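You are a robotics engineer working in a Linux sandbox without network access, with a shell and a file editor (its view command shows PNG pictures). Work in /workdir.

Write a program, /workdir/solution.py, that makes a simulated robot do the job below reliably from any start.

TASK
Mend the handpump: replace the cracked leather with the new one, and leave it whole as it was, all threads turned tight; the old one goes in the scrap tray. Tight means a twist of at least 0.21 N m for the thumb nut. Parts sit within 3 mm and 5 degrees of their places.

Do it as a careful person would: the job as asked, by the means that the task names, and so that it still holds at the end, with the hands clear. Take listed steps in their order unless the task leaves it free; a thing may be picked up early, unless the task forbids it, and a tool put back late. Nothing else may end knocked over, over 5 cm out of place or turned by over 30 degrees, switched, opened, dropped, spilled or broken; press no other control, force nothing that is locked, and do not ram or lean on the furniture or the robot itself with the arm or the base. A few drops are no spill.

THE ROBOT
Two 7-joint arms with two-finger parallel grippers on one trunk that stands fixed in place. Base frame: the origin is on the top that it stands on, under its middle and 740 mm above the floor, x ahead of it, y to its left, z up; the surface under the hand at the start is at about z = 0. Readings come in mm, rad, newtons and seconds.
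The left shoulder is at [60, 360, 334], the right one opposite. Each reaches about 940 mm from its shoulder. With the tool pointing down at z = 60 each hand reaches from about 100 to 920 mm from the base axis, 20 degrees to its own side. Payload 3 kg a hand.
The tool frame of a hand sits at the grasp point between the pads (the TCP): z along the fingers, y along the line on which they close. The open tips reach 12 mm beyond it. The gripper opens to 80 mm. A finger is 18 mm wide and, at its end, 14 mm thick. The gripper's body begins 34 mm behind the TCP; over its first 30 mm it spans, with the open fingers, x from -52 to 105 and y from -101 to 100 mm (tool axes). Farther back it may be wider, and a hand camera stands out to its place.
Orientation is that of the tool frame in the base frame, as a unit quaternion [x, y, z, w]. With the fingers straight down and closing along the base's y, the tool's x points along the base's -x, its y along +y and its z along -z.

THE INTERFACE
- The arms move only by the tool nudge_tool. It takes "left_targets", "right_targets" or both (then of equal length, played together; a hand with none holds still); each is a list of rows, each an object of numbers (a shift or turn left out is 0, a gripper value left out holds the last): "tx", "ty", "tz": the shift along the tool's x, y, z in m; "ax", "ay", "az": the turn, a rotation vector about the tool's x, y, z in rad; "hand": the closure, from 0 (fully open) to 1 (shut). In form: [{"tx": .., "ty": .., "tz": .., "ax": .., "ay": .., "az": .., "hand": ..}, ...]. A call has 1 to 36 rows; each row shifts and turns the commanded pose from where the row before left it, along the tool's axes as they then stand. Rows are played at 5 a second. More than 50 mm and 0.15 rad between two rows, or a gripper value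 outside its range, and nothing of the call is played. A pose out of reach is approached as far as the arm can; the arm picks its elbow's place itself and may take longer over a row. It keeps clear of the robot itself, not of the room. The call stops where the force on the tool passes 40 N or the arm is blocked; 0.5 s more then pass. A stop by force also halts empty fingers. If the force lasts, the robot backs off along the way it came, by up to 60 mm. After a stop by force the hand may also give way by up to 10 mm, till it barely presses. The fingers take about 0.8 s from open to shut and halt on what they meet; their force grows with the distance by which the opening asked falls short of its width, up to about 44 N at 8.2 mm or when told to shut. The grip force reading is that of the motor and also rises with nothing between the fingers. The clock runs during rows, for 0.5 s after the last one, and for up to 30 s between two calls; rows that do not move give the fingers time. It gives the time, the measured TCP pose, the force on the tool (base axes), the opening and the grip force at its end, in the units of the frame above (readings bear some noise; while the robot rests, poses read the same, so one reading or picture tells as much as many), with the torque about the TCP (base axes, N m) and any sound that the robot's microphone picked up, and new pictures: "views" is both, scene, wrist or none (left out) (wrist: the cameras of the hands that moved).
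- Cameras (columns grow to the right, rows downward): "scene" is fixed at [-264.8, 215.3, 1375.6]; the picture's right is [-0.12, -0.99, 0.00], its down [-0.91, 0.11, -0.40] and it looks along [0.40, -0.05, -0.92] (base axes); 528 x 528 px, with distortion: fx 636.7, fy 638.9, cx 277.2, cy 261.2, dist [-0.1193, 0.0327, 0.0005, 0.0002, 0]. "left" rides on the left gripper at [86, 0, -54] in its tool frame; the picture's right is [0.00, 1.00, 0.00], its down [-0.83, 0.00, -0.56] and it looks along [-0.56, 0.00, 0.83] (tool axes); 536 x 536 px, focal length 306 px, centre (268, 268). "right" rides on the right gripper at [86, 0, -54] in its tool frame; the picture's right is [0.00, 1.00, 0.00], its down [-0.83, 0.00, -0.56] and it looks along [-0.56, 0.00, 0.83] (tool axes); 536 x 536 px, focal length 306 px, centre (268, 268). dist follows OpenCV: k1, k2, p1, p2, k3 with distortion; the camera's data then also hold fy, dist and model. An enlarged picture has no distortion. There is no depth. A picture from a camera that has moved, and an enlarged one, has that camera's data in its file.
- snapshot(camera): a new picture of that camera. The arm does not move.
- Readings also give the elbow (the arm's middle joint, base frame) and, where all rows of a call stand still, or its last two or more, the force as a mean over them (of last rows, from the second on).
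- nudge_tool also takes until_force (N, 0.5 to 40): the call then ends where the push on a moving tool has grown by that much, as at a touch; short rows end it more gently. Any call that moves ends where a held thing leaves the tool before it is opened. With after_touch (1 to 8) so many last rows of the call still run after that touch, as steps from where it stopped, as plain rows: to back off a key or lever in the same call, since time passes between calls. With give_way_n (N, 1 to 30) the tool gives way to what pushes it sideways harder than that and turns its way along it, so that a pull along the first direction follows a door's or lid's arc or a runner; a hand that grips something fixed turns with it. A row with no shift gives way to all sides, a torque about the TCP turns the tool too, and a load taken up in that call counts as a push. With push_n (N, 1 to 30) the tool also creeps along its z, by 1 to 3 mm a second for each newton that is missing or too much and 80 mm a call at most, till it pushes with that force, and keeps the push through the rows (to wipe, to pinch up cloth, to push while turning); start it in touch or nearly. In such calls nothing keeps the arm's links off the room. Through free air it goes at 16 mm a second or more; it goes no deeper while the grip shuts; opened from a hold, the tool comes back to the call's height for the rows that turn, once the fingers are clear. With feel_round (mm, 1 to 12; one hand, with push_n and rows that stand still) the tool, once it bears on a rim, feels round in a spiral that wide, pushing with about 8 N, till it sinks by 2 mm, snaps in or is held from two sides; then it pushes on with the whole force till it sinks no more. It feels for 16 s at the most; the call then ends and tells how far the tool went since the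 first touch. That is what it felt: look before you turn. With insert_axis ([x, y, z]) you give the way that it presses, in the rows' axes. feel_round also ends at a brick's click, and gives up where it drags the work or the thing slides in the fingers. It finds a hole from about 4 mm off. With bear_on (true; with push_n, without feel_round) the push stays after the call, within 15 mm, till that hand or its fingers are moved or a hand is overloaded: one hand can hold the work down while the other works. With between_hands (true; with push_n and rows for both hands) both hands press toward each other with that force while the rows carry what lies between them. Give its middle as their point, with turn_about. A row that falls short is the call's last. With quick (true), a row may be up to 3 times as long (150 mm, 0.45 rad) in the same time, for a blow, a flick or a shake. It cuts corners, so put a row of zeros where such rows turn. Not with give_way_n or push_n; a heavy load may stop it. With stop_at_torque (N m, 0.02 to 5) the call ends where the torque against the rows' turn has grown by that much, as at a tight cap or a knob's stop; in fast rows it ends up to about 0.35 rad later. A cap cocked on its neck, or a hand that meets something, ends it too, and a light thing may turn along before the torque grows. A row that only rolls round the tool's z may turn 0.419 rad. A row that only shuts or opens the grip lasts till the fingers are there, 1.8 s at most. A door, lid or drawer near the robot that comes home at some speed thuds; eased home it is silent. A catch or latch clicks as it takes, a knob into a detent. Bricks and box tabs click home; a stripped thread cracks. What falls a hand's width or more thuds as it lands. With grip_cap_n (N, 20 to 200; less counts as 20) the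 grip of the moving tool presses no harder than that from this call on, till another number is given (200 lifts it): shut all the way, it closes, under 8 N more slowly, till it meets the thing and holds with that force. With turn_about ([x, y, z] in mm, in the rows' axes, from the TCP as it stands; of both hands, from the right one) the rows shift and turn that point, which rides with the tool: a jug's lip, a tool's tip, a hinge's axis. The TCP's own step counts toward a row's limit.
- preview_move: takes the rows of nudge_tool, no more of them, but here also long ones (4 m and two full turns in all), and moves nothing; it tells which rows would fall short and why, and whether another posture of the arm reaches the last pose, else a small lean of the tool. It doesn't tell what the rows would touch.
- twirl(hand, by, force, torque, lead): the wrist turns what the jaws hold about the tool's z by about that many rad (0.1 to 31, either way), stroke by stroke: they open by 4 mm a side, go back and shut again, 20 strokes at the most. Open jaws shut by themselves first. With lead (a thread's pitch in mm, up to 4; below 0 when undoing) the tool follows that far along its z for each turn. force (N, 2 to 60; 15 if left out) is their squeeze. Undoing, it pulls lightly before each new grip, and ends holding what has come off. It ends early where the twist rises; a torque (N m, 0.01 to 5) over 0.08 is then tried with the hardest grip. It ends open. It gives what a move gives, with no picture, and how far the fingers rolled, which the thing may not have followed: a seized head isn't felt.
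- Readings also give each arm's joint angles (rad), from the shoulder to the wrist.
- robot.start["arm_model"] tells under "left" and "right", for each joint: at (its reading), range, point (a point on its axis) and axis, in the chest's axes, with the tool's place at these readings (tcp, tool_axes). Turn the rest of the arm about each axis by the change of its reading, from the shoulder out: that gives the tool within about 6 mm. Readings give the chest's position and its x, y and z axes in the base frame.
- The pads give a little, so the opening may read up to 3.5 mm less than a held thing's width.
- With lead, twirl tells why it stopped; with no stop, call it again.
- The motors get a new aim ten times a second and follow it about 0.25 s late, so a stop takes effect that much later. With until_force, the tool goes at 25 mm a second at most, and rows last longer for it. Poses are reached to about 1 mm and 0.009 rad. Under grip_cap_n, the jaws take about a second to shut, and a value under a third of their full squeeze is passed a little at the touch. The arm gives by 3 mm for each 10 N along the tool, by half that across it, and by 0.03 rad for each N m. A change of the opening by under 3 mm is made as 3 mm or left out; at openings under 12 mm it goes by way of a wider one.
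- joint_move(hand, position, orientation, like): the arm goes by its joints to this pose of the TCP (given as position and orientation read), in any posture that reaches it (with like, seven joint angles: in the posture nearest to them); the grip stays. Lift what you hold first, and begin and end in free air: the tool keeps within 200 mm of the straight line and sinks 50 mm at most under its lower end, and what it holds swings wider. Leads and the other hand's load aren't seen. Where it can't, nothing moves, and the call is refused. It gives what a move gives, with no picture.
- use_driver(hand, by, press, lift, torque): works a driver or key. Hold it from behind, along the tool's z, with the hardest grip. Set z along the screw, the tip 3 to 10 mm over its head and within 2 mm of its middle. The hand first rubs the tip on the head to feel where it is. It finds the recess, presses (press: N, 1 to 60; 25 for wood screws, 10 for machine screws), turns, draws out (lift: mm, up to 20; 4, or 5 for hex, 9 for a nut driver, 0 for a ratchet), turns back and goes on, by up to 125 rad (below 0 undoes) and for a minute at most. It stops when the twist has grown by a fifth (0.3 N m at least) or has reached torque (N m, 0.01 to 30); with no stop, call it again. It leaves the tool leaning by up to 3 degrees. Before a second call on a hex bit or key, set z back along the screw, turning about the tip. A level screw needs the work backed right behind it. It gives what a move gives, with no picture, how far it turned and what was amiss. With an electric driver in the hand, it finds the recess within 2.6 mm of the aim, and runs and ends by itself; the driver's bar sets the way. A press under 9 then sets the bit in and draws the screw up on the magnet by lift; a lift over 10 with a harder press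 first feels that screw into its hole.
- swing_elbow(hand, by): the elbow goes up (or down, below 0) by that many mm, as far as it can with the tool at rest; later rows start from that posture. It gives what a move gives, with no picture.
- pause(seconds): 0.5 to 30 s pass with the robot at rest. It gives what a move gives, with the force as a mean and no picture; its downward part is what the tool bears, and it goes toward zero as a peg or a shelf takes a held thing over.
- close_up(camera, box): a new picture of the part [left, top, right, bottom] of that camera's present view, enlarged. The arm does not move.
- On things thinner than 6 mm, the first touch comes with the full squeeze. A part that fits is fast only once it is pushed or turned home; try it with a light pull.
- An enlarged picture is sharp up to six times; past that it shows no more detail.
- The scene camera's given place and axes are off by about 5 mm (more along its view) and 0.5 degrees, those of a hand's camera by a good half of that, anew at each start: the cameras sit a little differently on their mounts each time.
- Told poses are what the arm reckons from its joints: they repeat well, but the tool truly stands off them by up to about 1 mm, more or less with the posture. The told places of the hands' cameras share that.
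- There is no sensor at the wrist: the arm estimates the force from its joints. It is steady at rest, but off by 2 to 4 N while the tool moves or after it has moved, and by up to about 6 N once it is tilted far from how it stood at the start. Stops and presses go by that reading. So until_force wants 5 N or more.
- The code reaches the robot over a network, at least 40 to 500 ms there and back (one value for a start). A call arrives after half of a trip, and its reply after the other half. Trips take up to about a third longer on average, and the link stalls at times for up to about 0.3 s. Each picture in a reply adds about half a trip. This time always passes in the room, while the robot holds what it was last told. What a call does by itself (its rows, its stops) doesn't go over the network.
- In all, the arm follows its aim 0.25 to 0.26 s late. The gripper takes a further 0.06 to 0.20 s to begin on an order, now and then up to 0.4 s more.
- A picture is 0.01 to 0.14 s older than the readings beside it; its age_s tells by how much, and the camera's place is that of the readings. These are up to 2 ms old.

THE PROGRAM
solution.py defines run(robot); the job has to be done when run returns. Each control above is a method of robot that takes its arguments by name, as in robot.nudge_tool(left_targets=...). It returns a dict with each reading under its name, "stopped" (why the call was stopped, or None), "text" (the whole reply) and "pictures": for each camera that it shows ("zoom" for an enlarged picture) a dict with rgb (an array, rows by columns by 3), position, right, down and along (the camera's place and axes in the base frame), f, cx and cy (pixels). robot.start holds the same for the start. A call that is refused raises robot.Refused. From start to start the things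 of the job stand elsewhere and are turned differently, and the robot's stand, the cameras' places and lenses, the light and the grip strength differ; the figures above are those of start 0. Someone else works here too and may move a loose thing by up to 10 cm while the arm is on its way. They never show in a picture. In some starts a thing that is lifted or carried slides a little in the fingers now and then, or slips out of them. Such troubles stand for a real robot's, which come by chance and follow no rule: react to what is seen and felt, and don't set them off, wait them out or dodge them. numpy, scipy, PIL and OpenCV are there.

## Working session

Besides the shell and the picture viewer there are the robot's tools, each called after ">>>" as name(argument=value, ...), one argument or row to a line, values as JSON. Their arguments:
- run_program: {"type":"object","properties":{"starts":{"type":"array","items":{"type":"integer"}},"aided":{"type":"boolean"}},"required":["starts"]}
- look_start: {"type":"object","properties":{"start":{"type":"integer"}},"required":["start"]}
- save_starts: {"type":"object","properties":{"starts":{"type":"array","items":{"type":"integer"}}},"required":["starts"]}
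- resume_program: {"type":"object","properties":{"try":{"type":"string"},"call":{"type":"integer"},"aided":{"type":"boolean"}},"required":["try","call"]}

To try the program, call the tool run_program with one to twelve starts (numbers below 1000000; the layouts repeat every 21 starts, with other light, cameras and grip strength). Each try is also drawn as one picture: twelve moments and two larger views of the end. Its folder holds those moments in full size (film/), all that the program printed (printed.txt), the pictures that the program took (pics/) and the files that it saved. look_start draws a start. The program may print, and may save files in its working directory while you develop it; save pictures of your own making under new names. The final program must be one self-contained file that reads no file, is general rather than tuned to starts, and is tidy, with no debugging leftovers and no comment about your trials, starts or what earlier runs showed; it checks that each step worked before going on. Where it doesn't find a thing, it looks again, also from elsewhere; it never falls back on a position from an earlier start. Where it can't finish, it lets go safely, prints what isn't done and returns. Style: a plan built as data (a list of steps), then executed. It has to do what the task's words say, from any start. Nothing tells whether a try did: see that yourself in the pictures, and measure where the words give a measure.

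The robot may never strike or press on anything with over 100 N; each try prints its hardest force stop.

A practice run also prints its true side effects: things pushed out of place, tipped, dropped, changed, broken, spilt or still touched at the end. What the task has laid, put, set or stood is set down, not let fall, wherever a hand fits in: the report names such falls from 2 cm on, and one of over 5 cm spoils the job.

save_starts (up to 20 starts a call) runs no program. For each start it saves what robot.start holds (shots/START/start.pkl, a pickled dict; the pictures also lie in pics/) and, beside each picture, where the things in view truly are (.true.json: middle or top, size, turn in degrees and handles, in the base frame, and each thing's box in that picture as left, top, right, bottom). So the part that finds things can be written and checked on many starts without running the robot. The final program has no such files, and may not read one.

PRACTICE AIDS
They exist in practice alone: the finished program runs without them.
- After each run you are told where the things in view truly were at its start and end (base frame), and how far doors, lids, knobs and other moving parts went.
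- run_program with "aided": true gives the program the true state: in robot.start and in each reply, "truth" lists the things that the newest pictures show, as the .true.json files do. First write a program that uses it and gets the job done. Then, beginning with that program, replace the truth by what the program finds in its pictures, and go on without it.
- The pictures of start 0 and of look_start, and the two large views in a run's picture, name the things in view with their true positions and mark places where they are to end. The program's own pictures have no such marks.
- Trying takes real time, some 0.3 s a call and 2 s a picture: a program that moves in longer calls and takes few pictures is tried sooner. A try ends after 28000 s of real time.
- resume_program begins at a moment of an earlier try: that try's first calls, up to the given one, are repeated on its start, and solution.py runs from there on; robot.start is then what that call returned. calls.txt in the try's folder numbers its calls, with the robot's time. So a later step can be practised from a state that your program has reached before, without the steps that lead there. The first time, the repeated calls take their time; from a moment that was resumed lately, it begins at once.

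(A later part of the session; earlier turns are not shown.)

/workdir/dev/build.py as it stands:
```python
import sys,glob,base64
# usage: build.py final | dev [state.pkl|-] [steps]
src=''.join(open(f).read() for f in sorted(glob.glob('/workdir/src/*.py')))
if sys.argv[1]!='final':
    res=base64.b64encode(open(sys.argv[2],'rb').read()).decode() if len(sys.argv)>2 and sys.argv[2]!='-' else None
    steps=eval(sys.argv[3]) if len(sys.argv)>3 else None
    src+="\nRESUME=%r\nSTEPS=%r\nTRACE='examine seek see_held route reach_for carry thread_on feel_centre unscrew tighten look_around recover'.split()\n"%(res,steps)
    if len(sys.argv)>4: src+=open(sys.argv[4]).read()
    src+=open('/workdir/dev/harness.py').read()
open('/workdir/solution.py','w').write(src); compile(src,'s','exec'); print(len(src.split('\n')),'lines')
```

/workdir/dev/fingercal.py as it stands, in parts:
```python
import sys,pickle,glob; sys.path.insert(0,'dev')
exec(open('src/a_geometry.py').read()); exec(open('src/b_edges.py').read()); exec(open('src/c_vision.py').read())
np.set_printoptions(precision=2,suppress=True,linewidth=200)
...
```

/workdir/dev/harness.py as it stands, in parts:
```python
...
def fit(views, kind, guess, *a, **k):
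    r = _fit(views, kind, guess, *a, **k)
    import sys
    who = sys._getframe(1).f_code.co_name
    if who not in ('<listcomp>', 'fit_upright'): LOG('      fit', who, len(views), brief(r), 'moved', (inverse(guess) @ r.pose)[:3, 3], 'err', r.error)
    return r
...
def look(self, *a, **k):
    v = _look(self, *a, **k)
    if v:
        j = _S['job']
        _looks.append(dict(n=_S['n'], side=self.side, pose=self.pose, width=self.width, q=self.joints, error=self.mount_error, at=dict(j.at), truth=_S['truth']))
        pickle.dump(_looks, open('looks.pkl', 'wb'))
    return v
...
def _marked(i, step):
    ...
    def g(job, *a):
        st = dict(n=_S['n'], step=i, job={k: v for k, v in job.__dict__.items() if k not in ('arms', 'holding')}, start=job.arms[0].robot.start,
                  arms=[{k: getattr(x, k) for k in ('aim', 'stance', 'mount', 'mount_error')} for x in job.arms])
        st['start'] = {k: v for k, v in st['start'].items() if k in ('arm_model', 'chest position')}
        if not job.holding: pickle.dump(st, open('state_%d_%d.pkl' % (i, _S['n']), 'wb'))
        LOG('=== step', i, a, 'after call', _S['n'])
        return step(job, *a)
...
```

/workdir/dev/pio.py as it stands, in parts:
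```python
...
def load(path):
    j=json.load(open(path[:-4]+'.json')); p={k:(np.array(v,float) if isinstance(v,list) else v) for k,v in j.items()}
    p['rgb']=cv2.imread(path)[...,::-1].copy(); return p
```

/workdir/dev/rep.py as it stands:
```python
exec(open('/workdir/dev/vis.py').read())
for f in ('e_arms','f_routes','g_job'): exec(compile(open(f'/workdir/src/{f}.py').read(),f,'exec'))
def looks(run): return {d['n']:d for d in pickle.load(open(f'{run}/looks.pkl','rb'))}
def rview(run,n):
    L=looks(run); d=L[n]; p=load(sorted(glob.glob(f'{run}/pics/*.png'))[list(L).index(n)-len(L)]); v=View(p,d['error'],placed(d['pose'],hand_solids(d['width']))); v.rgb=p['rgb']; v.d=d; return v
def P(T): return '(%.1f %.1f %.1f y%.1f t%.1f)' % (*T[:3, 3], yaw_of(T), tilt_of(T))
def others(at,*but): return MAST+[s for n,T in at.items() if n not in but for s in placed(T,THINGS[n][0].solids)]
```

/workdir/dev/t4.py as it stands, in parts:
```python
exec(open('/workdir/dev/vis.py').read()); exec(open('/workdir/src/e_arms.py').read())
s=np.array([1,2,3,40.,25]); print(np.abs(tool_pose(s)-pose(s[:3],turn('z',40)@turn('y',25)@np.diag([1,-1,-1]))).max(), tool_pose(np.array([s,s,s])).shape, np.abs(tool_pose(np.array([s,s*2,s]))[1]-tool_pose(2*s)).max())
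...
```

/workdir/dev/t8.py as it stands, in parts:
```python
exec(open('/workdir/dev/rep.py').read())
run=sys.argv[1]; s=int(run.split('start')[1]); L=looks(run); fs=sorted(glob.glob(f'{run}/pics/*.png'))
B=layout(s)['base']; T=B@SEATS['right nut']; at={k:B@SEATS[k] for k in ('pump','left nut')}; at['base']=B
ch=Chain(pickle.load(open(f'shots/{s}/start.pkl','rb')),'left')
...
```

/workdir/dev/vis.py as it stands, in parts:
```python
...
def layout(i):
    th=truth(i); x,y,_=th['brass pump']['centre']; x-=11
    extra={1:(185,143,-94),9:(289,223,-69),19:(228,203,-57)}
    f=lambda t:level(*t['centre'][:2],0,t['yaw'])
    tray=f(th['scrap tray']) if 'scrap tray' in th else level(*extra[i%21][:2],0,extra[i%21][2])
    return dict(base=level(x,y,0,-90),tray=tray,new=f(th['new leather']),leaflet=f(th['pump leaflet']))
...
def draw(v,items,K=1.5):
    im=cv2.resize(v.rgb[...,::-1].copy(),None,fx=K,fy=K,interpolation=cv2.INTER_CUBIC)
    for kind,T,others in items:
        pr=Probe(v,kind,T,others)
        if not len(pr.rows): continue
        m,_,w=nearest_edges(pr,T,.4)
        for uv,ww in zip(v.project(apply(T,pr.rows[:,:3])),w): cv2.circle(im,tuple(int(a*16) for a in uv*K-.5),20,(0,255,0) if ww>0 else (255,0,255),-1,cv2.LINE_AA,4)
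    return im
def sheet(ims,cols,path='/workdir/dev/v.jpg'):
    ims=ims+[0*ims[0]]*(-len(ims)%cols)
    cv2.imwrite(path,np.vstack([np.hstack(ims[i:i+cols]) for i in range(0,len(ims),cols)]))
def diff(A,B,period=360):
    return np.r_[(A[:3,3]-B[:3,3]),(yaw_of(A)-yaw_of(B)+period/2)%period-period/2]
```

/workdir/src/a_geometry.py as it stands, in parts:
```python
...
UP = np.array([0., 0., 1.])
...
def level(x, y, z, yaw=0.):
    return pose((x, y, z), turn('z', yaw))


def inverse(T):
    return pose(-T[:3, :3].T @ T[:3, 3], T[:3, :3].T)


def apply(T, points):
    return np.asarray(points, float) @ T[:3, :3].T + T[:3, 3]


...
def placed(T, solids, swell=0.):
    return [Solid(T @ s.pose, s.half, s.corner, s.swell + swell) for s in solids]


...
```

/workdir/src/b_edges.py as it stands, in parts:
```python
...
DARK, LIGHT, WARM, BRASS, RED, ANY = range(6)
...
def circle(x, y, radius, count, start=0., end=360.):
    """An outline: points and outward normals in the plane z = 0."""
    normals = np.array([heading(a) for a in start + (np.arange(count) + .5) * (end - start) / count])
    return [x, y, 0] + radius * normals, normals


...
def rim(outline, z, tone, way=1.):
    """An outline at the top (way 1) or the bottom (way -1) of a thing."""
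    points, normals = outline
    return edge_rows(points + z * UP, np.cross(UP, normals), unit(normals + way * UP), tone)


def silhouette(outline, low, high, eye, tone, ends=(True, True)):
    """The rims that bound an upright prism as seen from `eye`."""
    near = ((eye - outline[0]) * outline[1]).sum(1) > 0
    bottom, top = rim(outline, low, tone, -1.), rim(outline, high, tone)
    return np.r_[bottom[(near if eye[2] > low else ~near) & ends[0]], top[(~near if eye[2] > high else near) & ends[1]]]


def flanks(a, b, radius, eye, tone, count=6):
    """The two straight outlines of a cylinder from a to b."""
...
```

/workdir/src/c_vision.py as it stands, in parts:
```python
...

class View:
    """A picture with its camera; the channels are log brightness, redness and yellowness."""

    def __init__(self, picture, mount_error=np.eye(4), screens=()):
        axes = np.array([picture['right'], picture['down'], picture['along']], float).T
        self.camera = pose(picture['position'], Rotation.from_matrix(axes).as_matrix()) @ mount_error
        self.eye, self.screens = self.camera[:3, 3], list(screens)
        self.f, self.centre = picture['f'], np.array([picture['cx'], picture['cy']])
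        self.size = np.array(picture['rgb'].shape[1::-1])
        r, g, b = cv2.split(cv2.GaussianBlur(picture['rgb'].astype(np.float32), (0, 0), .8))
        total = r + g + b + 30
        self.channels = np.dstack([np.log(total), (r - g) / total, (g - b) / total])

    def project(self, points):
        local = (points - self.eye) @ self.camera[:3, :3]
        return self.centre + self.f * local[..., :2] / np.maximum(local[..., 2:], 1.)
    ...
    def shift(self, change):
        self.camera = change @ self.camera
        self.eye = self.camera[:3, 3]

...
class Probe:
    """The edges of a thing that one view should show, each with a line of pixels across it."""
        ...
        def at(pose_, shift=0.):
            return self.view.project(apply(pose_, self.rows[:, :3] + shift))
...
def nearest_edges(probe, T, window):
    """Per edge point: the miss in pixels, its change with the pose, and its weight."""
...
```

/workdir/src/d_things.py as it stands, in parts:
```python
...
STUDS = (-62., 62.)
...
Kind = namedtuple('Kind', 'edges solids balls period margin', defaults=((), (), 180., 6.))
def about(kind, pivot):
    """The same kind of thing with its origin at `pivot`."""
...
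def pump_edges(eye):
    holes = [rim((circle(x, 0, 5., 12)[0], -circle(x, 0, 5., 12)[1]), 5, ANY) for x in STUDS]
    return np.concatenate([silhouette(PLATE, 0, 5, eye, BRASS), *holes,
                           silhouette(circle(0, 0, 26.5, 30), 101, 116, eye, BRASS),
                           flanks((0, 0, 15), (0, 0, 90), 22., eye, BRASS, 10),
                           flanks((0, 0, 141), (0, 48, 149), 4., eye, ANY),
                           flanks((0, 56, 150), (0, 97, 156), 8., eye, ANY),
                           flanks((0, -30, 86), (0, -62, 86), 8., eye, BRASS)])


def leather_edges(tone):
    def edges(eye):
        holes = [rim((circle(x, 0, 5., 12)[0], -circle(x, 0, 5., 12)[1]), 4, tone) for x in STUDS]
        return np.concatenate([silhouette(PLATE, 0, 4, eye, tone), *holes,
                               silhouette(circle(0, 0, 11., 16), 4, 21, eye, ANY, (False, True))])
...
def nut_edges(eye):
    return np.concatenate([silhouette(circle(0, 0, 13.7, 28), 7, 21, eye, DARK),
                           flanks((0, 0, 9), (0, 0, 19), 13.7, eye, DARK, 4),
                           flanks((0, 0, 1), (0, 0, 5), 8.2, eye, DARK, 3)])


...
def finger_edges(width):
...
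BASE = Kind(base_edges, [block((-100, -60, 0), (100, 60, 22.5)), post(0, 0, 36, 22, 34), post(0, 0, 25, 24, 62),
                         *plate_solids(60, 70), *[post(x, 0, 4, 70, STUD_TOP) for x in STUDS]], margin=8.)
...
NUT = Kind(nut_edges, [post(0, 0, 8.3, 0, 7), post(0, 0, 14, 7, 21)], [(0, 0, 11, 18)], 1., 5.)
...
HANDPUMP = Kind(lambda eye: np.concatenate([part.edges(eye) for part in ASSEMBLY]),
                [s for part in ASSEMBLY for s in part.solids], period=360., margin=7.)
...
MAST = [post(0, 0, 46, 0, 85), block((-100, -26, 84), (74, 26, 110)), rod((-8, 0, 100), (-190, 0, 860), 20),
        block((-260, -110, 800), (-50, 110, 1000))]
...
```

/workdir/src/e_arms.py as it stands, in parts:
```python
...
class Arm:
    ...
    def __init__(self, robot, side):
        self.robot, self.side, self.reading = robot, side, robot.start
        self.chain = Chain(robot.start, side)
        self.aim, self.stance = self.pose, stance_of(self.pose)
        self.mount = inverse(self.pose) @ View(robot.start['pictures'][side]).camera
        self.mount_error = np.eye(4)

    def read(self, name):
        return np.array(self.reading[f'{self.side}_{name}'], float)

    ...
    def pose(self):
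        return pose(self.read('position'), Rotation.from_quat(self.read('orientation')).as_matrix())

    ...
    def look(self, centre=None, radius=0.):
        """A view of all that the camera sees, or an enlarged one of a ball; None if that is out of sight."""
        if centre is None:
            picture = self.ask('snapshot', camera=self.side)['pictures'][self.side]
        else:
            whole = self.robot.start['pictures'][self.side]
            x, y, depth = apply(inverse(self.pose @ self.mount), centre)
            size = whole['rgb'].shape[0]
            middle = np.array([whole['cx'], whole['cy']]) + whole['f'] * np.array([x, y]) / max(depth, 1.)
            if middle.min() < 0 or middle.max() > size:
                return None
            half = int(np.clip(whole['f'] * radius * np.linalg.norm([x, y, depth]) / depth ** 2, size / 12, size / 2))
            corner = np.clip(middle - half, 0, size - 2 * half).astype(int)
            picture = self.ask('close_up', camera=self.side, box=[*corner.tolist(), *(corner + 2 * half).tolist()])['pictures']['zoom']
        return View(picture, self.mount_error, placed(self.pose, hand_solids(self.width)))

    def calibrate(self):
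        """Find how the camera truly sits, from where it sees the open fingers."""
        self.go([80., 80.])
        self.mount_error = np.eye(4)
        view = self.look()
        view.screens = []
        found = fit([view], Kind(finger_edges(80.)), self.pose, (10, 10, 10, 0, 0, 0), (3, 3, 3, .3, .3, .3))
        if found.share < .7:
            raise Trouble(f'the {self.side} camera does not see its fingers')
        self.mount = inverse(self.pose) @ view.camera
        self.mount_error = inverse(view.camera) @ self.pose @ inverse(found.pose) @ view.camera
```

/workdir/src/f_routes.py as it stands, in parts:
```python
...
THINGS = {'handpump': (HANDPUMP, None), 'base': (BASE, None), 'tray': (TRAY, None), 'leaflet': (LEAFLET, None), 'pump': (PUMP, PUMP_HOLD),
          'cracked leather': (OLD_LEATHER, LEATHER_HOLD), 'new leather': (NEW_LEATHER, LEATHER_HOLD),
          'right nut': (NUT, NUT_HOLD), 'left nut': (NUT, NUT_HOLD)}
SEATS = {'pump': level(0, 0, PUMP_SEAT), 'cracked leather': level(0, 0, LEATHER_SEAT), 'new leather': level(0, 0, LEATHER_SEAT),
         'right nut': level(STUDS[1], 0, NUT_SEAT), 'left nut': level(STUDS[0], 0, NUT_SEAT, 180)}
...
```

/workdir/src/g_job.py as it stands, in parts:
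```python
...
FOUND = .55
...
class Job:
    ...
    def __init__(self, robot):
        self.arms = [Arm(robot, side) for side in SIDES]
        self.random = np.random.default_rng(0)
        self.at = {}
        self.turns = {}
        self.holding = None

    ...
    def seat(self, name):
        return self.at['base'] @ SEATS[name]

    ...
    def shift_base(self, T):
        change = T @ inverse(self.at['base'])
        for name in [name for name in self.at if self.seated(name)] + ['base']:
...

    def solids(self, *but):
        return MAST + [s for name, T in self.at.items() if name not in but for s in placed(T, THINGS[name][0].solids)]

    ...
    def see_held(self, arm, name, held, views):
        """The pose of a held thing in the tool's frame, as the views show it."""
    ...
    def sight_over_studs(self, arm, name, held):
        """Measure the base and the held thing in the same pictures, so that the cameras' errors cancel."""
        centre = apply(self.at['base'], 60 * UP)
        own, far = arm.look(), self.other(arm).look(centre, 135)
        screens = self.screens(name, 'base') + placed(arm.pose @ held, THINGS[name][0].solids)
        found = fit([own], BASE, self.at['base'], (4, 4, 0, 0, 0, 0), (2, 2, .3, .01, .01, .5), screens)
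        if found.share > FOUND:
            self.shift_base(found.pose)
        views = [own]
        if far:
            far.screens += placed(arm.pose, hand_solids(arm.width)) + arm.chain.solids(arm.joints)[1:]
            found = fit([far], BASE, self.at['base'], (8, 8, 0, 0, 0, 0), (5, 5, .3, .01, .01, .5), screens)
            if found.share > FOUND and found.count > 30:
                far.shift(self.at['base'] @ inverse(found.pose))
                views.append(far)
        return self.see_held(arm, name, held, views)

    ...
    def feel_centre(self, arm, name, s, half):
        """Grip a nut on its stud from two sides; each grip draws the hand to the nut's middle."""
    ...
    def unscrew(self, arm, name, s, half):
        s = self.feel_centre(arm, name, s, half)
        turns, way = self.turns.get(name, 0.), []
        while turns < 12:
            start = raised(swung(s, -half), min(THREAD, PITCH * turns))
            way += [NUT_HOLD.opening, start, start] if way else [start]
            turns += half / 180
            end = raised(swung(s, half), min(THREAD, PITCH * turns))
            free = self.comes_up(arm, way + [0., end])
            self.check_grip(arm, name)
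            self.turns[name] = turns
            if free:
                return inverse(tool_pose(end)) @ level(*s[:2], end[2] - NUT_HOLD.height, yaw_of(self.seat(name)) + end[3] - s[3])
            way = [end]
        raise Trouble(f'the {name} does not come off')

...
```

View /workdir/dev/v.jpg

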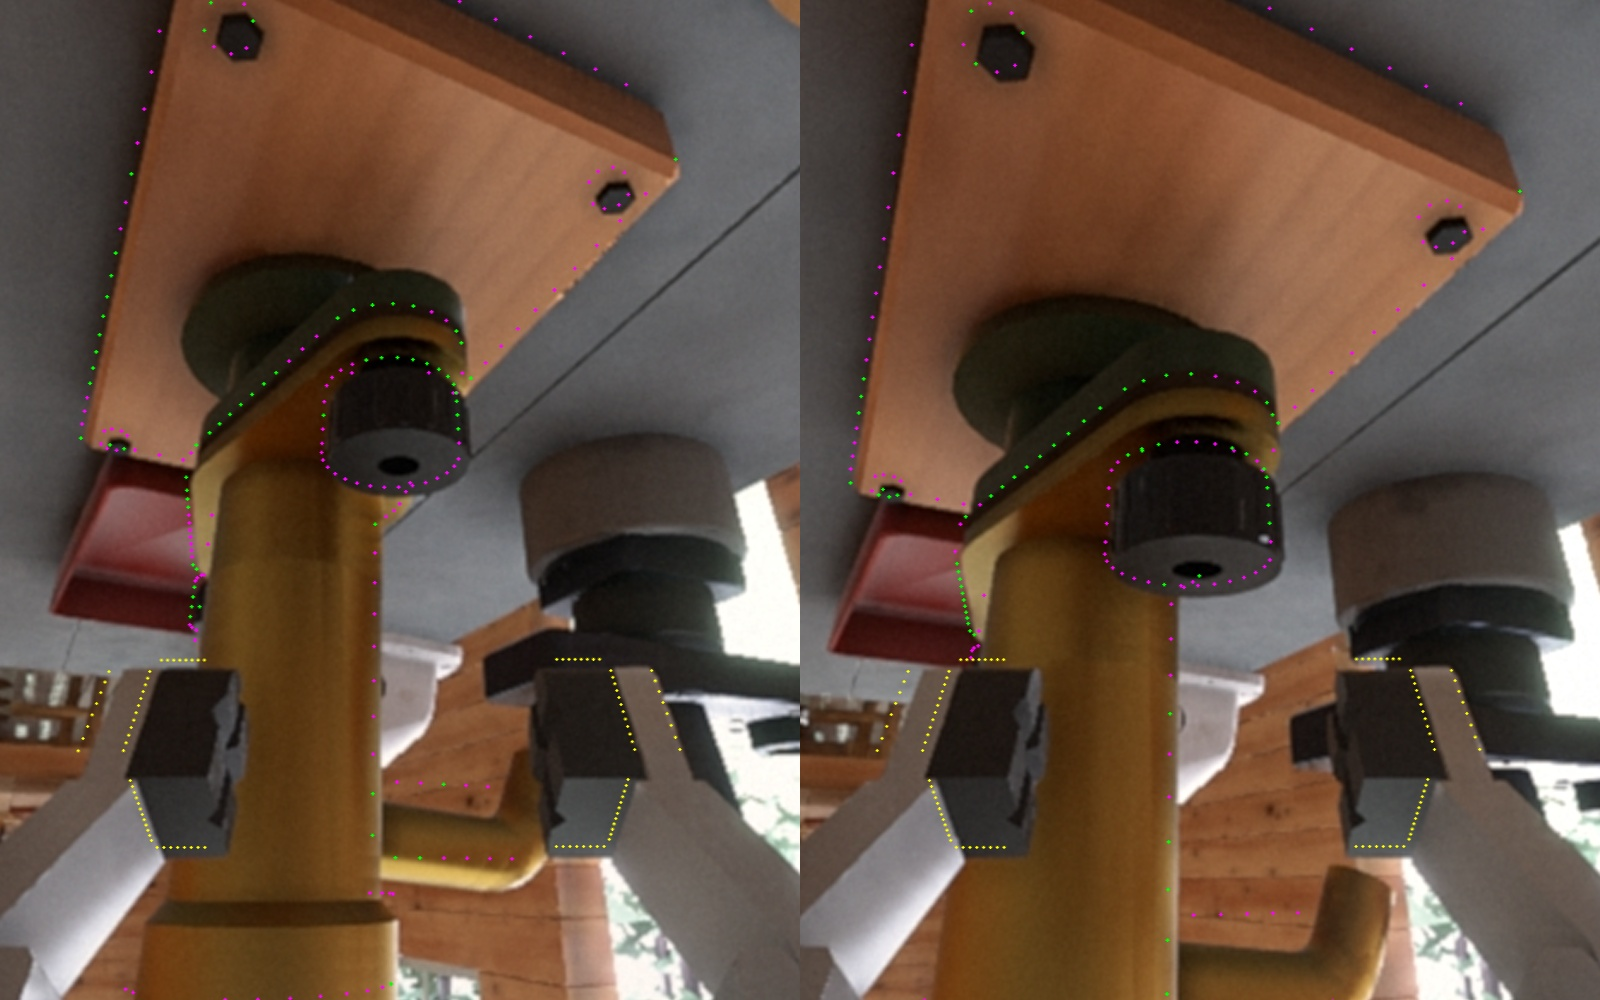

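```bash
cd /workdir && cat > dev/t9.py <<'EOF'
exec(open('/workdir/dev/rep.py').read())
run='runs/013_start1'; B=layout(1)['base']; L=looks(run); fs=sorted(glob.glob(f'{run}/pics/*.png'))
NOM=pose((86,0,-54),np.array([[0,1,0],[-np.cos(np.radians(34)),0,-np.sin(np.radians(34))],[-np.sin(np.radians(34)),0,np.cos(np.radians(34))]]).T)
print(Rotation.from_matrix(NOM[:3,:3]).as_rotvec(degrees=True))
for n,d in L.items():
    f=fs[list(L).index(n)-len(L)]
    if 'zoom' in f: continue
    v=rview(run,n); told=View(load(f)).camera; v.shift(d['pose']@NOM@inverse(v.camera)); sc=v.screens; v.screens=[]
    g=fit([v],Kind(finger_edges(d['width'])),d['pose'],(8,8,8,0,0,0),(3,3,3,.01,.01,.01)); M=inverse(g.pose)@v.camera
    v.shift(d['pose']@M@inverse(v.camera)); v.screens=sc
    piv=inverse(B)@d['pose']
    r=fit([v],about(BASE,piv),B@piv,(3,3,3,0,0,0),(2,2,2,1,1,1),placed(B,HANDPUMP.solids))
    e=inverse(d['pose'])@r.pose
    print(n,M[:3,3],'shift',e[:3,3],'world',r.pose[:3,3]-d['pose'][:3,3],'rot',Rotation.from_matrix(e[:3,:3]).as_rotvec(degrees=True),'%.2f'%r.share,r.count,r.error)
EOF
OMP_NUM_THREADS=1 python3 dev/t9.py
```

```text
[-26.63 -26.63  87.11]
33 [ 85.92   0.68 -53.81] shift [ 0.12 -0.55 -2.02] world [ 0.91 -0.64  1.78] rot [-0.18 -0.27  0.04] 0.78 47 [0.67 0.7  0.33 0.24 0.26 0.12]
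36 [ 85.93   0.69 -53.82] shift [-1.   -2.6  -1.25] world [2.19 1.45 1.55] rot [-0.82  0.21  0.33] 0.78 47 [0.75 0.69 0.33 0.24 0.3  0.13]
39 [ 85.93   0.68 -53.82] shift [-0.85 -2.09 -1.51] world [1.84 1.01 1.73] rot [-0.66  0.15  0.25] 0.73 44 [0.78 0.72 0.35 0.25 0.31 0.13]
42 [ 86.09   0.64 -53.75] shift [ 0.18 -2.67 -0.8 ] world [2.64 0.68 0.65] rot [-0.93 -0.3   0.31] 0.76 45 [0.55 0.57 0.25 0.23 0.27 0.11]
45 [ 86.1    0.64 -53.76] shift [ 0.29 -2.77 -0.71] world [2.74 0.67 0.51] rot [-0.97 -0.32  0.34] 0.76 45 [0.54 0.58 0.25 0.23 0.27 0.11]
48 [ 86.15   0.78 -53.71] shift [-0.23 -0.24  1.84] world [-0.6   0.82 -1.58] rot [-0.14  0.34  0.18] 0.73 41 [0.7  0.6  0.46 0.22 0.28 0.1 ]
51 [ 86.14   0.78 -53.72] shift [ 0.59 -0.89 -0.2 ] world [ 1.05  0.28 -0.07] rot [-0.36 -0.26  0.31] 0.75 42 [0.74 0.56 0.41 0.2  0.29 0.11]
54 [ 86.18   0.72 -53.86] shift [-1.25  0.08 -1.14] world [-0.08  0.65  1.56] rot [-0.33  0.45  0.32] 0.75 51 [0.44 0.93 0.26 0.3  0.18 0.14]
57 [ 86.16   0.71 -53.87] shift [-1.42 -0.06 -1.23] world [0.05 0.76 1.71] rot [-0.37  0.45  0.19] 0.75 51 [0.44 0.93 0.26 0.3  0.18 0.14]
60 [ 85.96   0.68 -53.81] shift [ 0.37 -1.08 -1.75] world [ 1.44 -0.51  1.43] rot [-0.36 -0.34 -0.12] 0.78 47 [0.67 0.7  0.33 0.24 0.26 0.12]
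63 [ 85.94   0.69 -53.79] shift [ 0.47 -0.77 -2.02] world [ 1.24 -0.84  1.63] rot [-0.14 -0.33 -0.01] 0.80 48 [0.67 0.69 0.33 0.24 0.27 0.12]
```

```bash
cd /workdir && python3 - <<'EOF'
p='src/c_vision.py'; s=open(p).read()
s=s.replace('''class View:
    """A picture with its camera; the channels are log brightness, redness and yellowness."""

    def __init__(self, picture, mount_error=np.eye(4), screens=()):
        axes = np.array([picture['right'], picture['down'], picture['along']], float).T
        self.camera = pose(picture['position'], Rotation.from_matrix(axes).as_matrix()) @ mount_error
        self.eye, self.screens = self.camera[:3, 3], list(screens)
''','''def told_camera(picture):
    axes = np.array([picture['right'], picture['down'], picture['along']], float).T
    return pose(picture['position'], Rotation.from_matrix(axes).as_matrix())


class View:
    """A picture with its camera; the channels are log brightness, redness and yellowness."""

    def __init__(self, picture, camera, screens=()):
        self.camera, self.eye, self.screens = camera, camera[:3, 3], list(screens)
''')
open(p,'w').write(s)
p='src/e_arms.py'; s=open(p).read()
s=s.replace('''        self.mount = inverse(self.pose) @ View(robot.start['pictures'][side]).camera
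        self.mount_error = np.eye(4)
''','''        self.mount = inverse(self.pose) @ told_camera(robot.start['pictures'][side])
''')
s=s.replace("return View(picture, self.mount_error, placed(","return View(picture, self.pose @ self.mount, placed(")
s=s.replace('''        self.mount_error = np.eye(4)
        view = self.look()''','''        view = self.look()''')
s=s.replace('''        self.mount = inverse(self.pose) @ view.camera
        self.mount_error = inverse(view.camera) @ self.pose @ inverse(found.pose) @ view.camera
''','''        self.mount = inverse(found.pose) @ view.camera
''')
open(p,'w').write(s)
p='dev/harness.py'; s=open(p).read()
s=s.replace("error=self.mount_error","mount=self.mount").replace("('aim', 'stance', 'mount', 'mount_error')","('aim', 'stance', 'mount')")
open(p,'w').write(s)
p='dev/rep.py'; s=open(p).read()
s=s.replace("v=View(p,d['error'],","v=View(p,d['pose']@d['mount'] if 'mount' in d else d['pose']@MOUNT,")
open(p,'w').write(s)
EOF
cat >> dev/rep.py <<'EOF'
def groups(v,parts,T,others,win=.6):
    "mean outward miss (mm) per edge group; parts: name -> f(eye) rows"
    out={}
    for k,f in parts.items():
        pr=Probe(v,Kind(f),T,others)
        if not len(pr.rows): continue
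        m,_,w=nearest_edges(pr,T,win); ok=w>0
        out[k]=(m/pr.pixels)[ok],len(m)
    return out
def showgroups(gs):
    for k in sorted({k for g in gs for k in g}):
        m=np.concatenate([g[k][0] for g in gs if k in g]); n=sum(g[k][1] for g in gs if k in g)
        if len(m): print('  %-14s found %3d/%3d median %.2f iqr %.2f'%(k,len(m),n,np.median(m),np.subtract(*np.percentile(m,[75,25]))))
        else: print('  %-14s none of %d'%(k,n))
EOF
cat > dev/t9.py <<'EOF'
exec(open('/workdir/dev/rep.py').read())
def halves(o,eye): 
    near=((eye-o[0])*o[1]).sum(1)>0; return (o[0][near],o[1][near]),(o[0][~near],o[1][~near])
R,H,HB=13.5,4.2,7.
parts=dict(topnear=lambda e:rim(halves(circle(0,0,R,32),e)[0],21,LIGHT), topfar=lambda e:rim(halves(circle(0,0,R,32),e)[1],21,DARK),
 hole=lambda e:rim((circle(0,0,H,16)[0],-circle(0,0,H,16)[1]),21,LIGHT), low=lambda e:rim(halves(circle(0,0,R,32),e)[0],HB,DARK,-1.),
 flank=lambda e:flanks((0,0,9),(0,0,19),13.8,e,DARK,5), collar=lambda e:flanks((0,0,1),(0,0,4),8.2,e,DARK,3))
K=Kind(lambda e:np.concatenate([f(e) for f in parts.values()]),NUT.solids)
gs=[];ims=[]
for run in ('runs/011_start0','runs/011_start1','runs/011_start4','runs/011_start9','runs/013_start1'):
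    s=int(run.split('start')[1]); B=layout(s)['base']; T=B@SEATS['right nut']; at={k:B@SEATS[k] for k in ('pump','left nut')}; at['base']=B
    L=looks(run); MOUNT=np.eye(4); fs=sorted(glob.glob(f'{run}/pics/*.png')); n=list(L)[0 if '011' in run else 1]; d=L[n]; p=load(fs[list(L).index(n)-len(L)]); v=View(p,told_camera(p))
    g=fit([v],Kind(finger_edges(d['width'])),d['pose'],(8,8,8,0,0,0),(3,3,3,.3,.3,.3)); MOUNT=inverse(g.pose)@v.camera
    for n in ([list(L)[-1]] if '011' in run else [38,44,50,56,39,45]):
        v=rview(run,n); r=fit([v],K,T,(6,6,0,0,0,0),(5,5,.01,.01,.01,.01),others(at)); r3=fit([v],K,r.pose,(0,)*6,(5,5,5,.01,.01,.01),others(at))
        print(run,n,diff(r.pose,T)[:2],'%.2f'%r.share,r.count,'free z',diff(r3.pose,T)[:3])
        if v.f>400: gs.append(groups(v,parts,r.pose,others(at)+placed(r.pose,NUT.solids))); ims.append(draw(v,[(K,r.pose,others(at))],.8))
showgroups(gs); sheet(ims,4)
EOF
OMP_NUM_THREADS=1 python3 dev/t9.py
```

```text
runs/011_start0 29 [-0.67  0.21] 0.53 40 free z [ 0.81 -3.23  2.01]
runs/011_start1 30 [-1.43  0.21] 0.52 39 free z [ 1.09 -3.51  2.5 ]
runs/011_start4 31 [0.38 0.  ] 0.60 45 free z [ 1.35 -2.14  1.44]
runs/011_start9 32 [-0.13  1.33] 0.56 42 free z [ 1.15 -2.5   2.2 ]
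runs/013_start1 38 [-1.97  0.79] 0.51 38 free z [-0.52 -1.46  1.53]
runs/013_start1 44 [-2.11  1.92] 0.49 37 free z [-1.09 -0.38  0.88]
runs/013_start1 50 [-0.32 -0.3 ] 0.41 31 free z [ 2.56 -2.48  2.75]
runs/013_start1 56 [-0.94  1.15] 0.53 39 free z [-0.88 -4.32  2.8 ]
runs/013_start1 39 [-1.78  1.05] 0.55 41 free z [-1.73  0.97  0.05]
runs/013_start1 45 [-2.12  1.77] 0.56 42 free z [-2.13  1.8  -0.  ]
  collar         found   8/ 16 median 0.13 iqr 0.53
  flank          found  79/ 80 median 0.12 iqr 0.24
  hole           found  98/128 median -0.08 iqr 0.65
  low            found  78/119 median 0.08 iqr 0.42
  topfar         found 104/137 median 0.09 iqr 0.28
  topnear        found  25/119 median 0.06 iqr 0.37
```

View /workdir/dev/v.jpg

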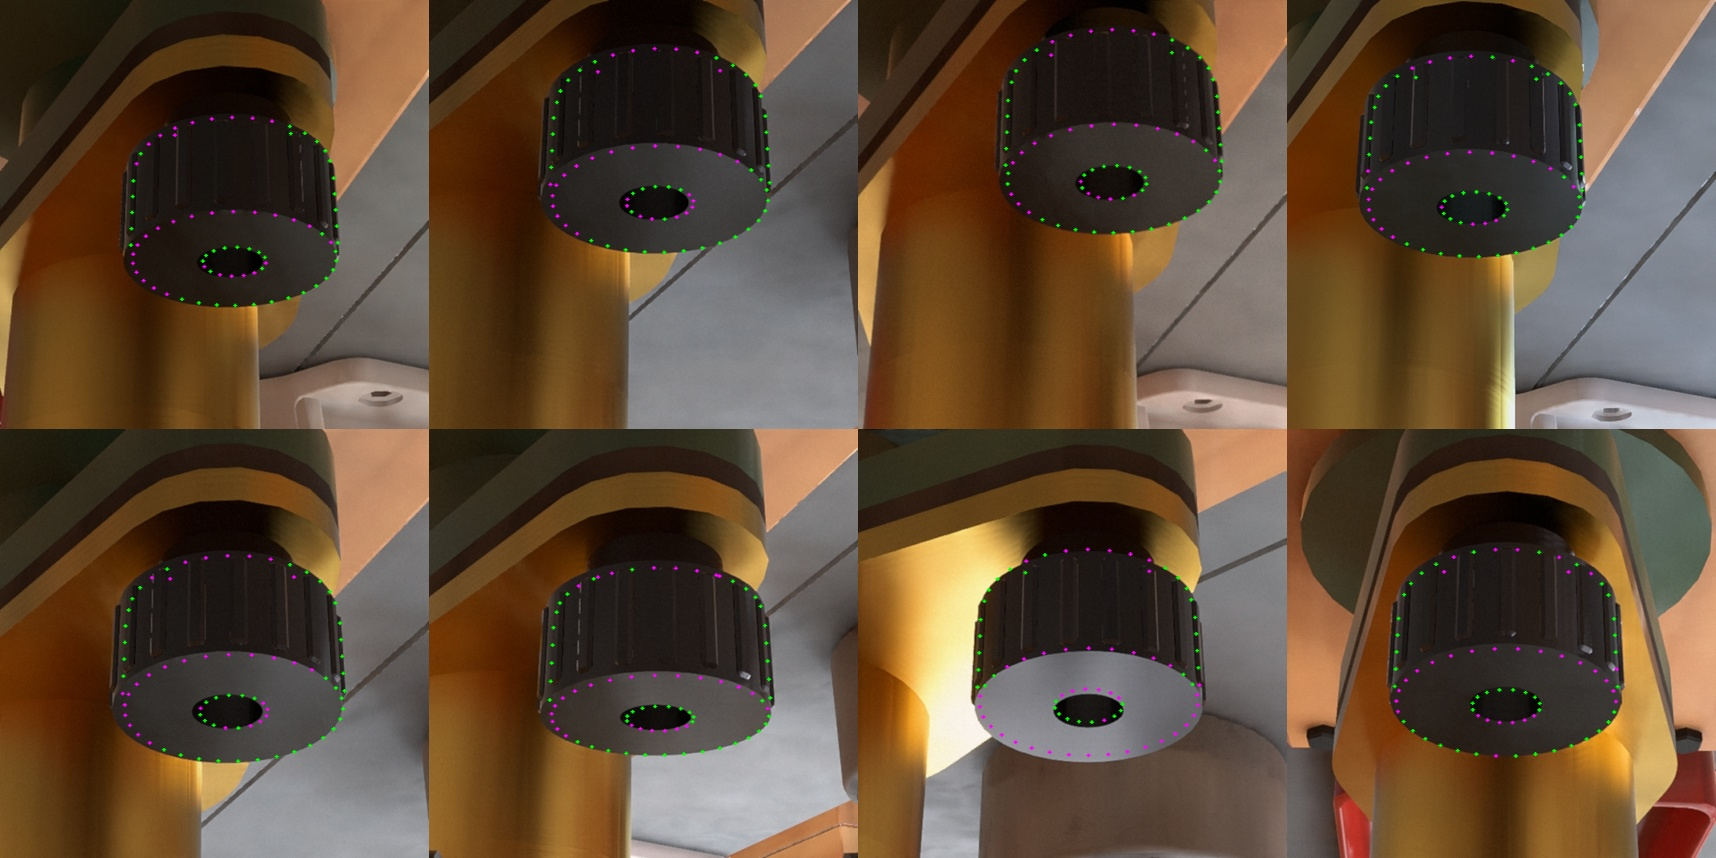

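```bash
cd /workdir && sed -i 's/^R,H,HB=.*/R,H,HB=14.,4.2,7./; s/e)\[0\],21,LIGHT)/e)[0],21,LIGHT,0.)/; s/e)\[1\],21,DARK)/e)[1],21,ANY,0.)/; s/,21,LIGHT), low/,21,LIGHT,0.), low/; s/13.8,e/14.3,e/' dev/t9.py && OMP_NUM_THREADS=1 python3 dev/t9.py
```

```text
runs/011_start0 29 [-0.14  0.37] 0.84 63 free z [ 0.3  -0.86  0.69]
runs/011_start1 30 [-0.7   0.35] 0.85 64 free z [-0.32 -0.46  0.54]
runs/011_start4 31 [0.89 0.14] 0.84 63 free z [ 1.03 -0.26  0.26]
runs/011_start9 32 [0.29 1.18] 0.85 64 free z [0.63 0.15 0.64]
runs/013_start1 38 [-1.18  0.97] 0.88 66 free z [-0.66 -0.21  0.76]
runs/013_start1 44 [-1.33  1.7 ] 0.83 62 free z [-0.51 -0.18  0.82]
runs/013_start1 50 [-1.13  0.53] 0.93 70 free z [-0.02 -0.49  0.92]
runs/013_start1 56 [-0.91  0.54] 0.85 63 free z [-0.89 -0.58  0.65]
runs/013_start1 39 [-1.01  0.84] 0.83 62 free z [-1.27  1.32 -0.31]
runs/013_start1 45 [-1.3   1.51] 0.76 57 free z [-1.27  1.46  0.02]
  collar         found  10/ 16 median -0.24 iqr 0.50
  flank          found  79/ 80 median 0.17 iqr 0.24
  hole           found 128/128 median -0.05 iqr 0.11
  low            found  76/119 median 0.12 iqr 0.12
  topfar         found 137/137 median 0.04 iqr 0.13
  topnear        found 107/119 median 0.06 iqr 0.10
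```

```bash
cd /workdir && python3 - <<'EOF'
p='src/b_edges.py'; s=open(p).read()
s=s.replace('''def silhouette(''','''def hole(x, radius, z, tone):
    points, normals = circle(x, 0, radius, 14)
    return rim((points, -normals), z, tone, 0.)


def silhouette(''')
s=s.replace('''"""An outline at the top (way 1) or the bottom (way -1) of a thing."""''','''"""An outline at the top (way 1) or the bottom (way -1) of a thing, or round a level face (way 0)."""''')
open(p,'w').write(s)
p='src/d_things.py'; s=open(p).read()
s=s.replace("holes = [rim((circle(x, 0, 5., 12)[0], -circle(x, 0, 5., 12)[1]), 5, ANY) for x in STUDS]","holes = [hole(x, 5., 5, ANY) for x in STUDS]")
s=s.replace("holes = [rim((circle(x, 0, 5., 12)[0], -circle(x, 0, 5., 12)[1]), 4, tone) for x in STUDS]","holes = [hole(x, 5., 4, ANY) for x in STUDS]")
s=s.replace('''    return np.concatenate([silhouette(circle(0, 0, 13.7, 28), 7, 21, eye, DARK),
                           flanks((0, 0, 9), (0, 0, 19), 13.7, eye, DARK, 4),
                           flanks((0, 0, 1), (0, 0, 5), 8.2, eye, DARK, 3)])''','''    outline = circle(0, 0, 14.1, 28)
    return np.concatenate([rim(outline, 21, ANY, 0.), hole(0, 4.2, 21, LIGHT), silhouette(outline, 7, 21, eye, DARK, (True, False)),
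                           flanks((0, 0, 9), (0, 0, 19), 14.4, eye, DARK, 5)])''')
open(p,'w').write(s)
p='src/g_job.py'; s=open(p).read()
s=s.replace("        self.turns = {}\n","        self.turns, self.felt = {}, {}\n")
s=s.replace('''    def solids(self, *but):
        return MAST''','''    def note_stud(self, name, place):
        """Set the base by the places at which its studs were felt."""
        self.felt[name] = np.r_[place[:2], 0.]
        if len(self.felt) == 2:
            line = self.felt['right nut'] - self.felt['left nut']
            self.shift_base(level(*sum(self.felt.values()) / 2, np.degrees(np.arctan2(line[1], line[0]))))
        else:
            self.shift_base(pose((self.felt[name] - self.seat(name)[:3, 3]) * [1, 1, 0]) @ self.at['base'])

    def solids(self, *but):
        return MAST''')
s=s.replace('''        s = self.feel_centre(arm, name, s, half)
        turns, way''','''        s = self.feel_centre(arm, name, s, half)
        self.note_stud(name, s)
        turns, way''')
s=s.replace('''        if found.share > FOUND:
            self.shift_base(found.pose)
''','''        if found.share > FOUND and THINGS[name][0] is not NUT:
            own.shift(self.at['base'] @ inverse(found.pose))
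''')
s=s.replace('''        views = [own]
        if far:''','''        if THINGS[name][0] is NUT:
            return self.see_held(arm, name, held, [arm.look(apply(arm.pose @ held, 0 * UP), 34)])
        views = [own]
        if far:''')
s=s.replace("and THINGS[name][0] is not NUT:","and THINGS[name][0] is not NUT:")
open(p,'w').write(s)
EOF
python3 dev/build.py dev
```

```text
1452 lines
```

>>> run_program(
  starts=[0,1,4,9,2,3],
  aided=true,
)

```text
start 0: the program ran to its end; ended at 250 s after 59 calls; force stops 0; side effects: none; picture: runs/014_start0/film.png
truly, at the start (base frame, mm): new leather middle [138.0, -95.0, 11.0], turned 149.0 degrees; brass pump middle [197.0, 80.0, 156.0], turned -90.0 degrees; thumb nut middle [186.0, 142.0, 89.0], turned -90.0 degrees; thumb nut middle [186.0, 18.0, 89.0], turned -90.0 degrees; cracked leather middle [186.0, 80.0, 81.0], turned -90.0 degrees; scrap top [272.0, 355.0, 4.0], turned -116.0 degrees; pump leaflet middle [488.0, -112.0, 133.0], turned -85.0 degrees; scrap tray middle [272.0, 355.0, 16.0], turned -116.0 degrees
truly, at the end (base frame, mm): new leather middle [138.0, -95.0, 11.0], turned 149.0 degrees; brass pump middle [197.0, 80.0, 156.0], turned -90.0 degrees; thumb nut middle [186.0, 142.0, 89.0], turned -90.0 degrees; thumb nut middle [291.0, -119.0, 11.0], turned -62.0 degrees; cracked leather middle [186.0, 80.0, 81.0], turned -90.0 degrees; scrap top [272.0, 355.0, 4.0], turned -116.0 degrees; pump leaflet middle [488.0, -112.0, 133.0], turned -85.0 degrees
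.py", line 1393, in g
    r = f(self, *a, **k)
  File "solution.py", line 1148, in carry
    arm.go([source.lifted, source.over, goal.over, goal.lifted], step=18., swing=6.)
    ~~~~~~^^^^^^^^^^^^^^^^^^^^^^^^^^^^^^^^^^^^^^^^^^^^^^^^^^^^^^^^^^^^^^^^^^^^^^^^^^
  File "solution.py", line 801, in go
    raise Trouble(f'the {self.side} arm stopped: {why}')
<run_path>.Trouble: the left arm stopped: stopped in row 22 (left hand): the held thing left the tool; the commanded pose is now the measured one

start 1: the program ran to its end; ended at 581 s after 151 calls; force stops 0; side effects: rp worn is still touched; picture: runs/014_start1/film.png
truly, at the start (base frame, mm): new leather middle [120.0, -231.0, 11.0], turned -6.0 degrees; brass pump middle [197.0, -70.0, 156.0], turned -90.0 degrees; thumb nut middle [186.0, -8.0, 89.0], turned -90.0 degrees; thumb nut middle [186.0, -132.0, 89.0], turned -90.0 degrees; cracked leather middle [186.0, -70.0, 81.0], turned -90.0 degrees; scrap top [185.0, 143.0, 4.0], turned -94.0 degrees; pump leaflet middle [518.0, -236.0, 133.0], turned -86.0 degrees
truly, at the end (base frame, mm): new leather middle [120.0, -231.0, 11.0], turned -6.0 degrees; brass pump middle [431.0, 155.0, 82.0], turned -60.0 degrees; thumb nut middle [330.0, 0.0, 11.0], turned -80.0 degrees; thumb nut middle [331.0, -241.0, 11.0], turned -101.0 degrees; cracked leather middle [186.0, -70.0, 82.0], turned -90.0 degrees; scrap top [185.0, 143.0, 4.0], turned -94.0 degrees; scrap tray middle [185.0, 143.0, 16.0], turned -94.0 degrees; pump leaflet middle [518.0, -236.0, 133.0], turned -86.0 degrees
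 1337, in run
    step(job, *arguments)
    ~~~~^^^^^^^^^^^^^^^^^
  File "solution.py", line 1434, in g
    return step(job, *a)
  File "solution.py", line 1293, in take_off
    self.carry(arm, name, held, route.near, route.far)
    ~~~~~~~~~~^^^^^^^^^^^^^^^^^^^^^^^^^^^^^^^^^^^^^^^^
  File "solution.py", line 1393, in g
    r = f(self, *a, **k)
  File "solution.py", line 1147, in carry
    raise Trouble(f'the {name} does not come free')
<run_path>.Trouble: the cracked leather does not come free

start 4: the program ran to its end; ended at 236 s after 64 calls; force stops 0; side effects: none; picture: runs/014_start4/film.png
truly, at the start (base frame, mm): new leather middle [255.0, -247.0, 11.0], turned -87.0 degrees; brass pump middle [197.0, 30.0, 156.0], turned -90.0 degrees; thumb nut middle [186.0, 92.0, 89.0], turned -90.0 degrees; thumb nut middle [186.0, -32.0, 89.0], turned -90.0 degrees; scrap top [360.0, 238.0, 4.0], turned -86.0 degrees; pump leaflet middle [475.0, -181.0, 133.0], turned -88.0 degrees; scrap tray middle [360.0, 238.0, 16.0], turned -86.0 degrees
truly, at the end (base frame, mm): new leather middle [255.0, -247.0, 11.0], turned -87.0 degrees; brass pump middle [197.0, 30.0, 156.0], turned -90.0 degrees; thumb nut middle [186.0, 92.0, 89.0], turned -90.0 degrees; thumb nut middle [150.0, -150.0, 11.0], turned -130.0 degrees; cracked leather middle [186.0, 30.0, 81.0], turned -90.0 degrees; scrap top [360.0, 238.0, 4.0], turned -86.0 degrees; pump leaflet middle [475.0, -181.0, 133.0], turned -88.0 degrees
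^^^^^^^^^^
  File "solution.py", line 1434, in g
    return step(job, *a)
  File "solution.py", line 1294, in take_off
    self.let_go(arm, name)
    ~~~~~~~~~~~^^^^^^^^^^^
  File "solution.py", line 1207, in let_go
    arm.go([opening, opening, backed(arm.stance, GATE)], step=15.)
    ~~~~~~^^^^^^^^^^^^^^^^^^^^^^^^^^^^^^^^^^^^^^^^^^^^^^^^^^^^^^^^
  File "solution.py", line 801, in go
    raise Trouble(f'the {self.side} arm stopped: {why}')
<run_path>.Trouble: the left arm stopped: out of reach

start 9: the program ran to its end; ended at 540 s after 135 calls; force stops 0; side effects: rp body is still touched; picture: runs/014_start9/film.png
truly, at the start (base frame, mm): new leather middle [111.0, -164.0, 11.0], turned 61.0 degrees; brass pump middle [197.0, 30.0, 156.0], turned -90.0 degrees; thumb nut middle [186.0, 92.0, 89.0], turned -90.0 degrees; thumb nut middle [186.0, -32.0, 89.0], turned -90.0 degrees; scrap top [289.0, 223.0, 4.0], turned -69.0 degrees; pump leaflet middle [369.0, -321.0, 133.0], turned -102.0 degrees
truly, at the end (base frame, mm): new leather middle [111.0, -164.0, 11.0], turned 61.0 degrees; brass pump middle [460.0, 421.0, 86.0], turned -90.0 degrees; thumb nut middle [420.0, 90.0, 11.0], turned -49.0 degrees; thumb nut middle [209.0, -181.0, 11.0], turned -128.0 degrees; cracked leather middle [450.0, 421.0, 11.0], turned -90.0 degrees; scrap top [289.0, 223.0, 4.0], turned -69.0 degrees; scrap tray middle [289.0, 223.0, 16.0], turned -69.0 degrees; pump leaflet middle [369.0, -321.0, 133.0], turned -102.0 degrees
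", line 1337, in run
    step(job, *arguments)
    ~~~~^^^^^^^^^^^^^^^^^
  File "solution.py", line 1434, in g
    return step(job, *a)
  File "solution.py", line 1293, in take_off
    self.carry(arm, name, held, route.near, route.far)
    ~~~~~~~~~~^^^^^^^^^^^^^^^^^^^^^^^^^^^^^^^^^^^^^^^^
  File "solution.py", line 1393, in g
    r = f(self, *a, **k)
  File "solution.py", line 1156, in carry
    raise Trouble(f'the {name} did not come to rest')
<run_path>.Trouble: the pump did not come to rest

start 2: the program ran to its end; ended at 521 s after 140 calls; force stops 0; side effects: none; picture: runs/014_start2/film.png
truly, at the start (base frame, mm): new leather middle [111.0, -181.0, 11.0], turned -140.0 degrees; brass pump middle [197.0, -20.0, 156.0], turned -90.0 degrees; thumb nut middle [186.0, 42.0, 89.0], turned -90.0 degrees; thumb nut middle [186.0, -82.0, 89.0], turned -90.0 degrees; cracked leather middle [186.0, -20.0, 81.0], turned -90.0 degrees; scrap top [221.0, 189.0, 4.0], turned -78.0 degrees; pump leaflet middle [496.0, -164.0, 133.0], turned -99.0 degrees; scrap tray middle [221.0, 189.0, 16.0], turned -78.0 degrees
truly, at the end (base frame, mm): new leather middle [111.0, -181.0, 11.0], turned -140.0 degrees; brass pump middle [461.0, 271.0, 82.0], turned -90.0 degrees; thumb nut middle [331.0, 30.0, 11.0], turned -72.0 degrees; thumb nut middle [240.0, -211.0, 11.0], turned -128.0 degrees; cracked leather middle [185.0, -20.0, 105.0], turned -82.0 degrees; scrap top [221.0, 189.0, 4.0], turned -78.0 degrees; scrap tray middle [221.0, 189.0, 16.0], turned -78.0 degrees; pump leaflet middle [496.0, -164.0, 133.0], turned -99.0 degrees
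py", line 1393, in g
    r = f(self, *a, **k)
  File "solution.py", line 1148, in carry
    arm.go([source.lifted, source.over, goal.over, goal.lifted], step=18., swing=6.)
    ~~~~~~^^^^^^^^^^^^^^^^^^^^^^^^^^^^^^^^^^^^^^^^^^^^^^^^^^^^^^^^^^^^^^^^^^^^^^^^^^
  File "solution.py", line 801, in go
    raise Trouble(f'the {self.side} arm stopped: {why}')
<run_path>.Trouble: the right arm stopped: stopped in row 6 (right hand): the held thing left the tool; the commanded pose is now the measured one

start 3: the program ran to its end; ended at 225 s after 60 calls; force stops 0; side effects: none; picture: runs/014_start3/film.png
truly, at the start (base frame, mm): new leather middle [90.0, -187.0, 11.0], turned 150.0 degrees; brass pump middle [197.0, 30.0, 156.0], turned -90.0 degrees; thumb nut middle [186.0, 92.0, 89.0], turned -90.0 degrees; thumb nut middle [186.0, -32.0, 89.0], turned -90.0 degrees; cracked leather middle [186.0, 30.0, 81.0], turned -90.0 degrees; scrap top [331.0, 333.0, 4.0], turned -59.0 degrees; pump leaflet middle [500.0, -216.0, 133.0], turned -80.0 degrees; scrap tray middle [331.0, 333.0, 16.0], turned -59.0 degrees
truly, at the end (base frame, mm): new leather middle [90.0, -187.0, 11.0], turned 150.0 degrees; brass pump middle [197.0, 30.0, 156.0], turned -90.0 degrees; thumb nut middle [186.0, 92.0, 89.0], turned -90.0 degrees; thumb nut middle [200.0, -102.0, 11.0], turned -97.0 degrees; cracked leather middle [186.0, 30.0, 81.0], turned -90.0 degrees; scrap top [331.0, 333.0, 4.0], turned -59.0 degrees; pump leaflet middle [500.0, -216.0, 133.0], turned -80.0 degrees
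.py", line 1393, in g
    r = f(self, *a, **k)
  File "solution.py", line 1148, in carry
    arm.go([source.lifted, source.over, goal.over, goal.lifted], step=18., swing=6.)
    ~~~~~~^^^^^^^^^^^^^^^^^^^^^^^^^^^^^^^^^^^^^^^^^^^^^^^^^^^^^^^^^^^^^^^^^^^^^^^^^^
  File "solution.py", line 801, in go
    raise Trouble(f'the {self.side} arm stopped: {why}')
<run_path>.Trouble: the left arm stopped: stopped in row 16 (left hand): the held thing left the tool; the commanded pose is now the measured one
```

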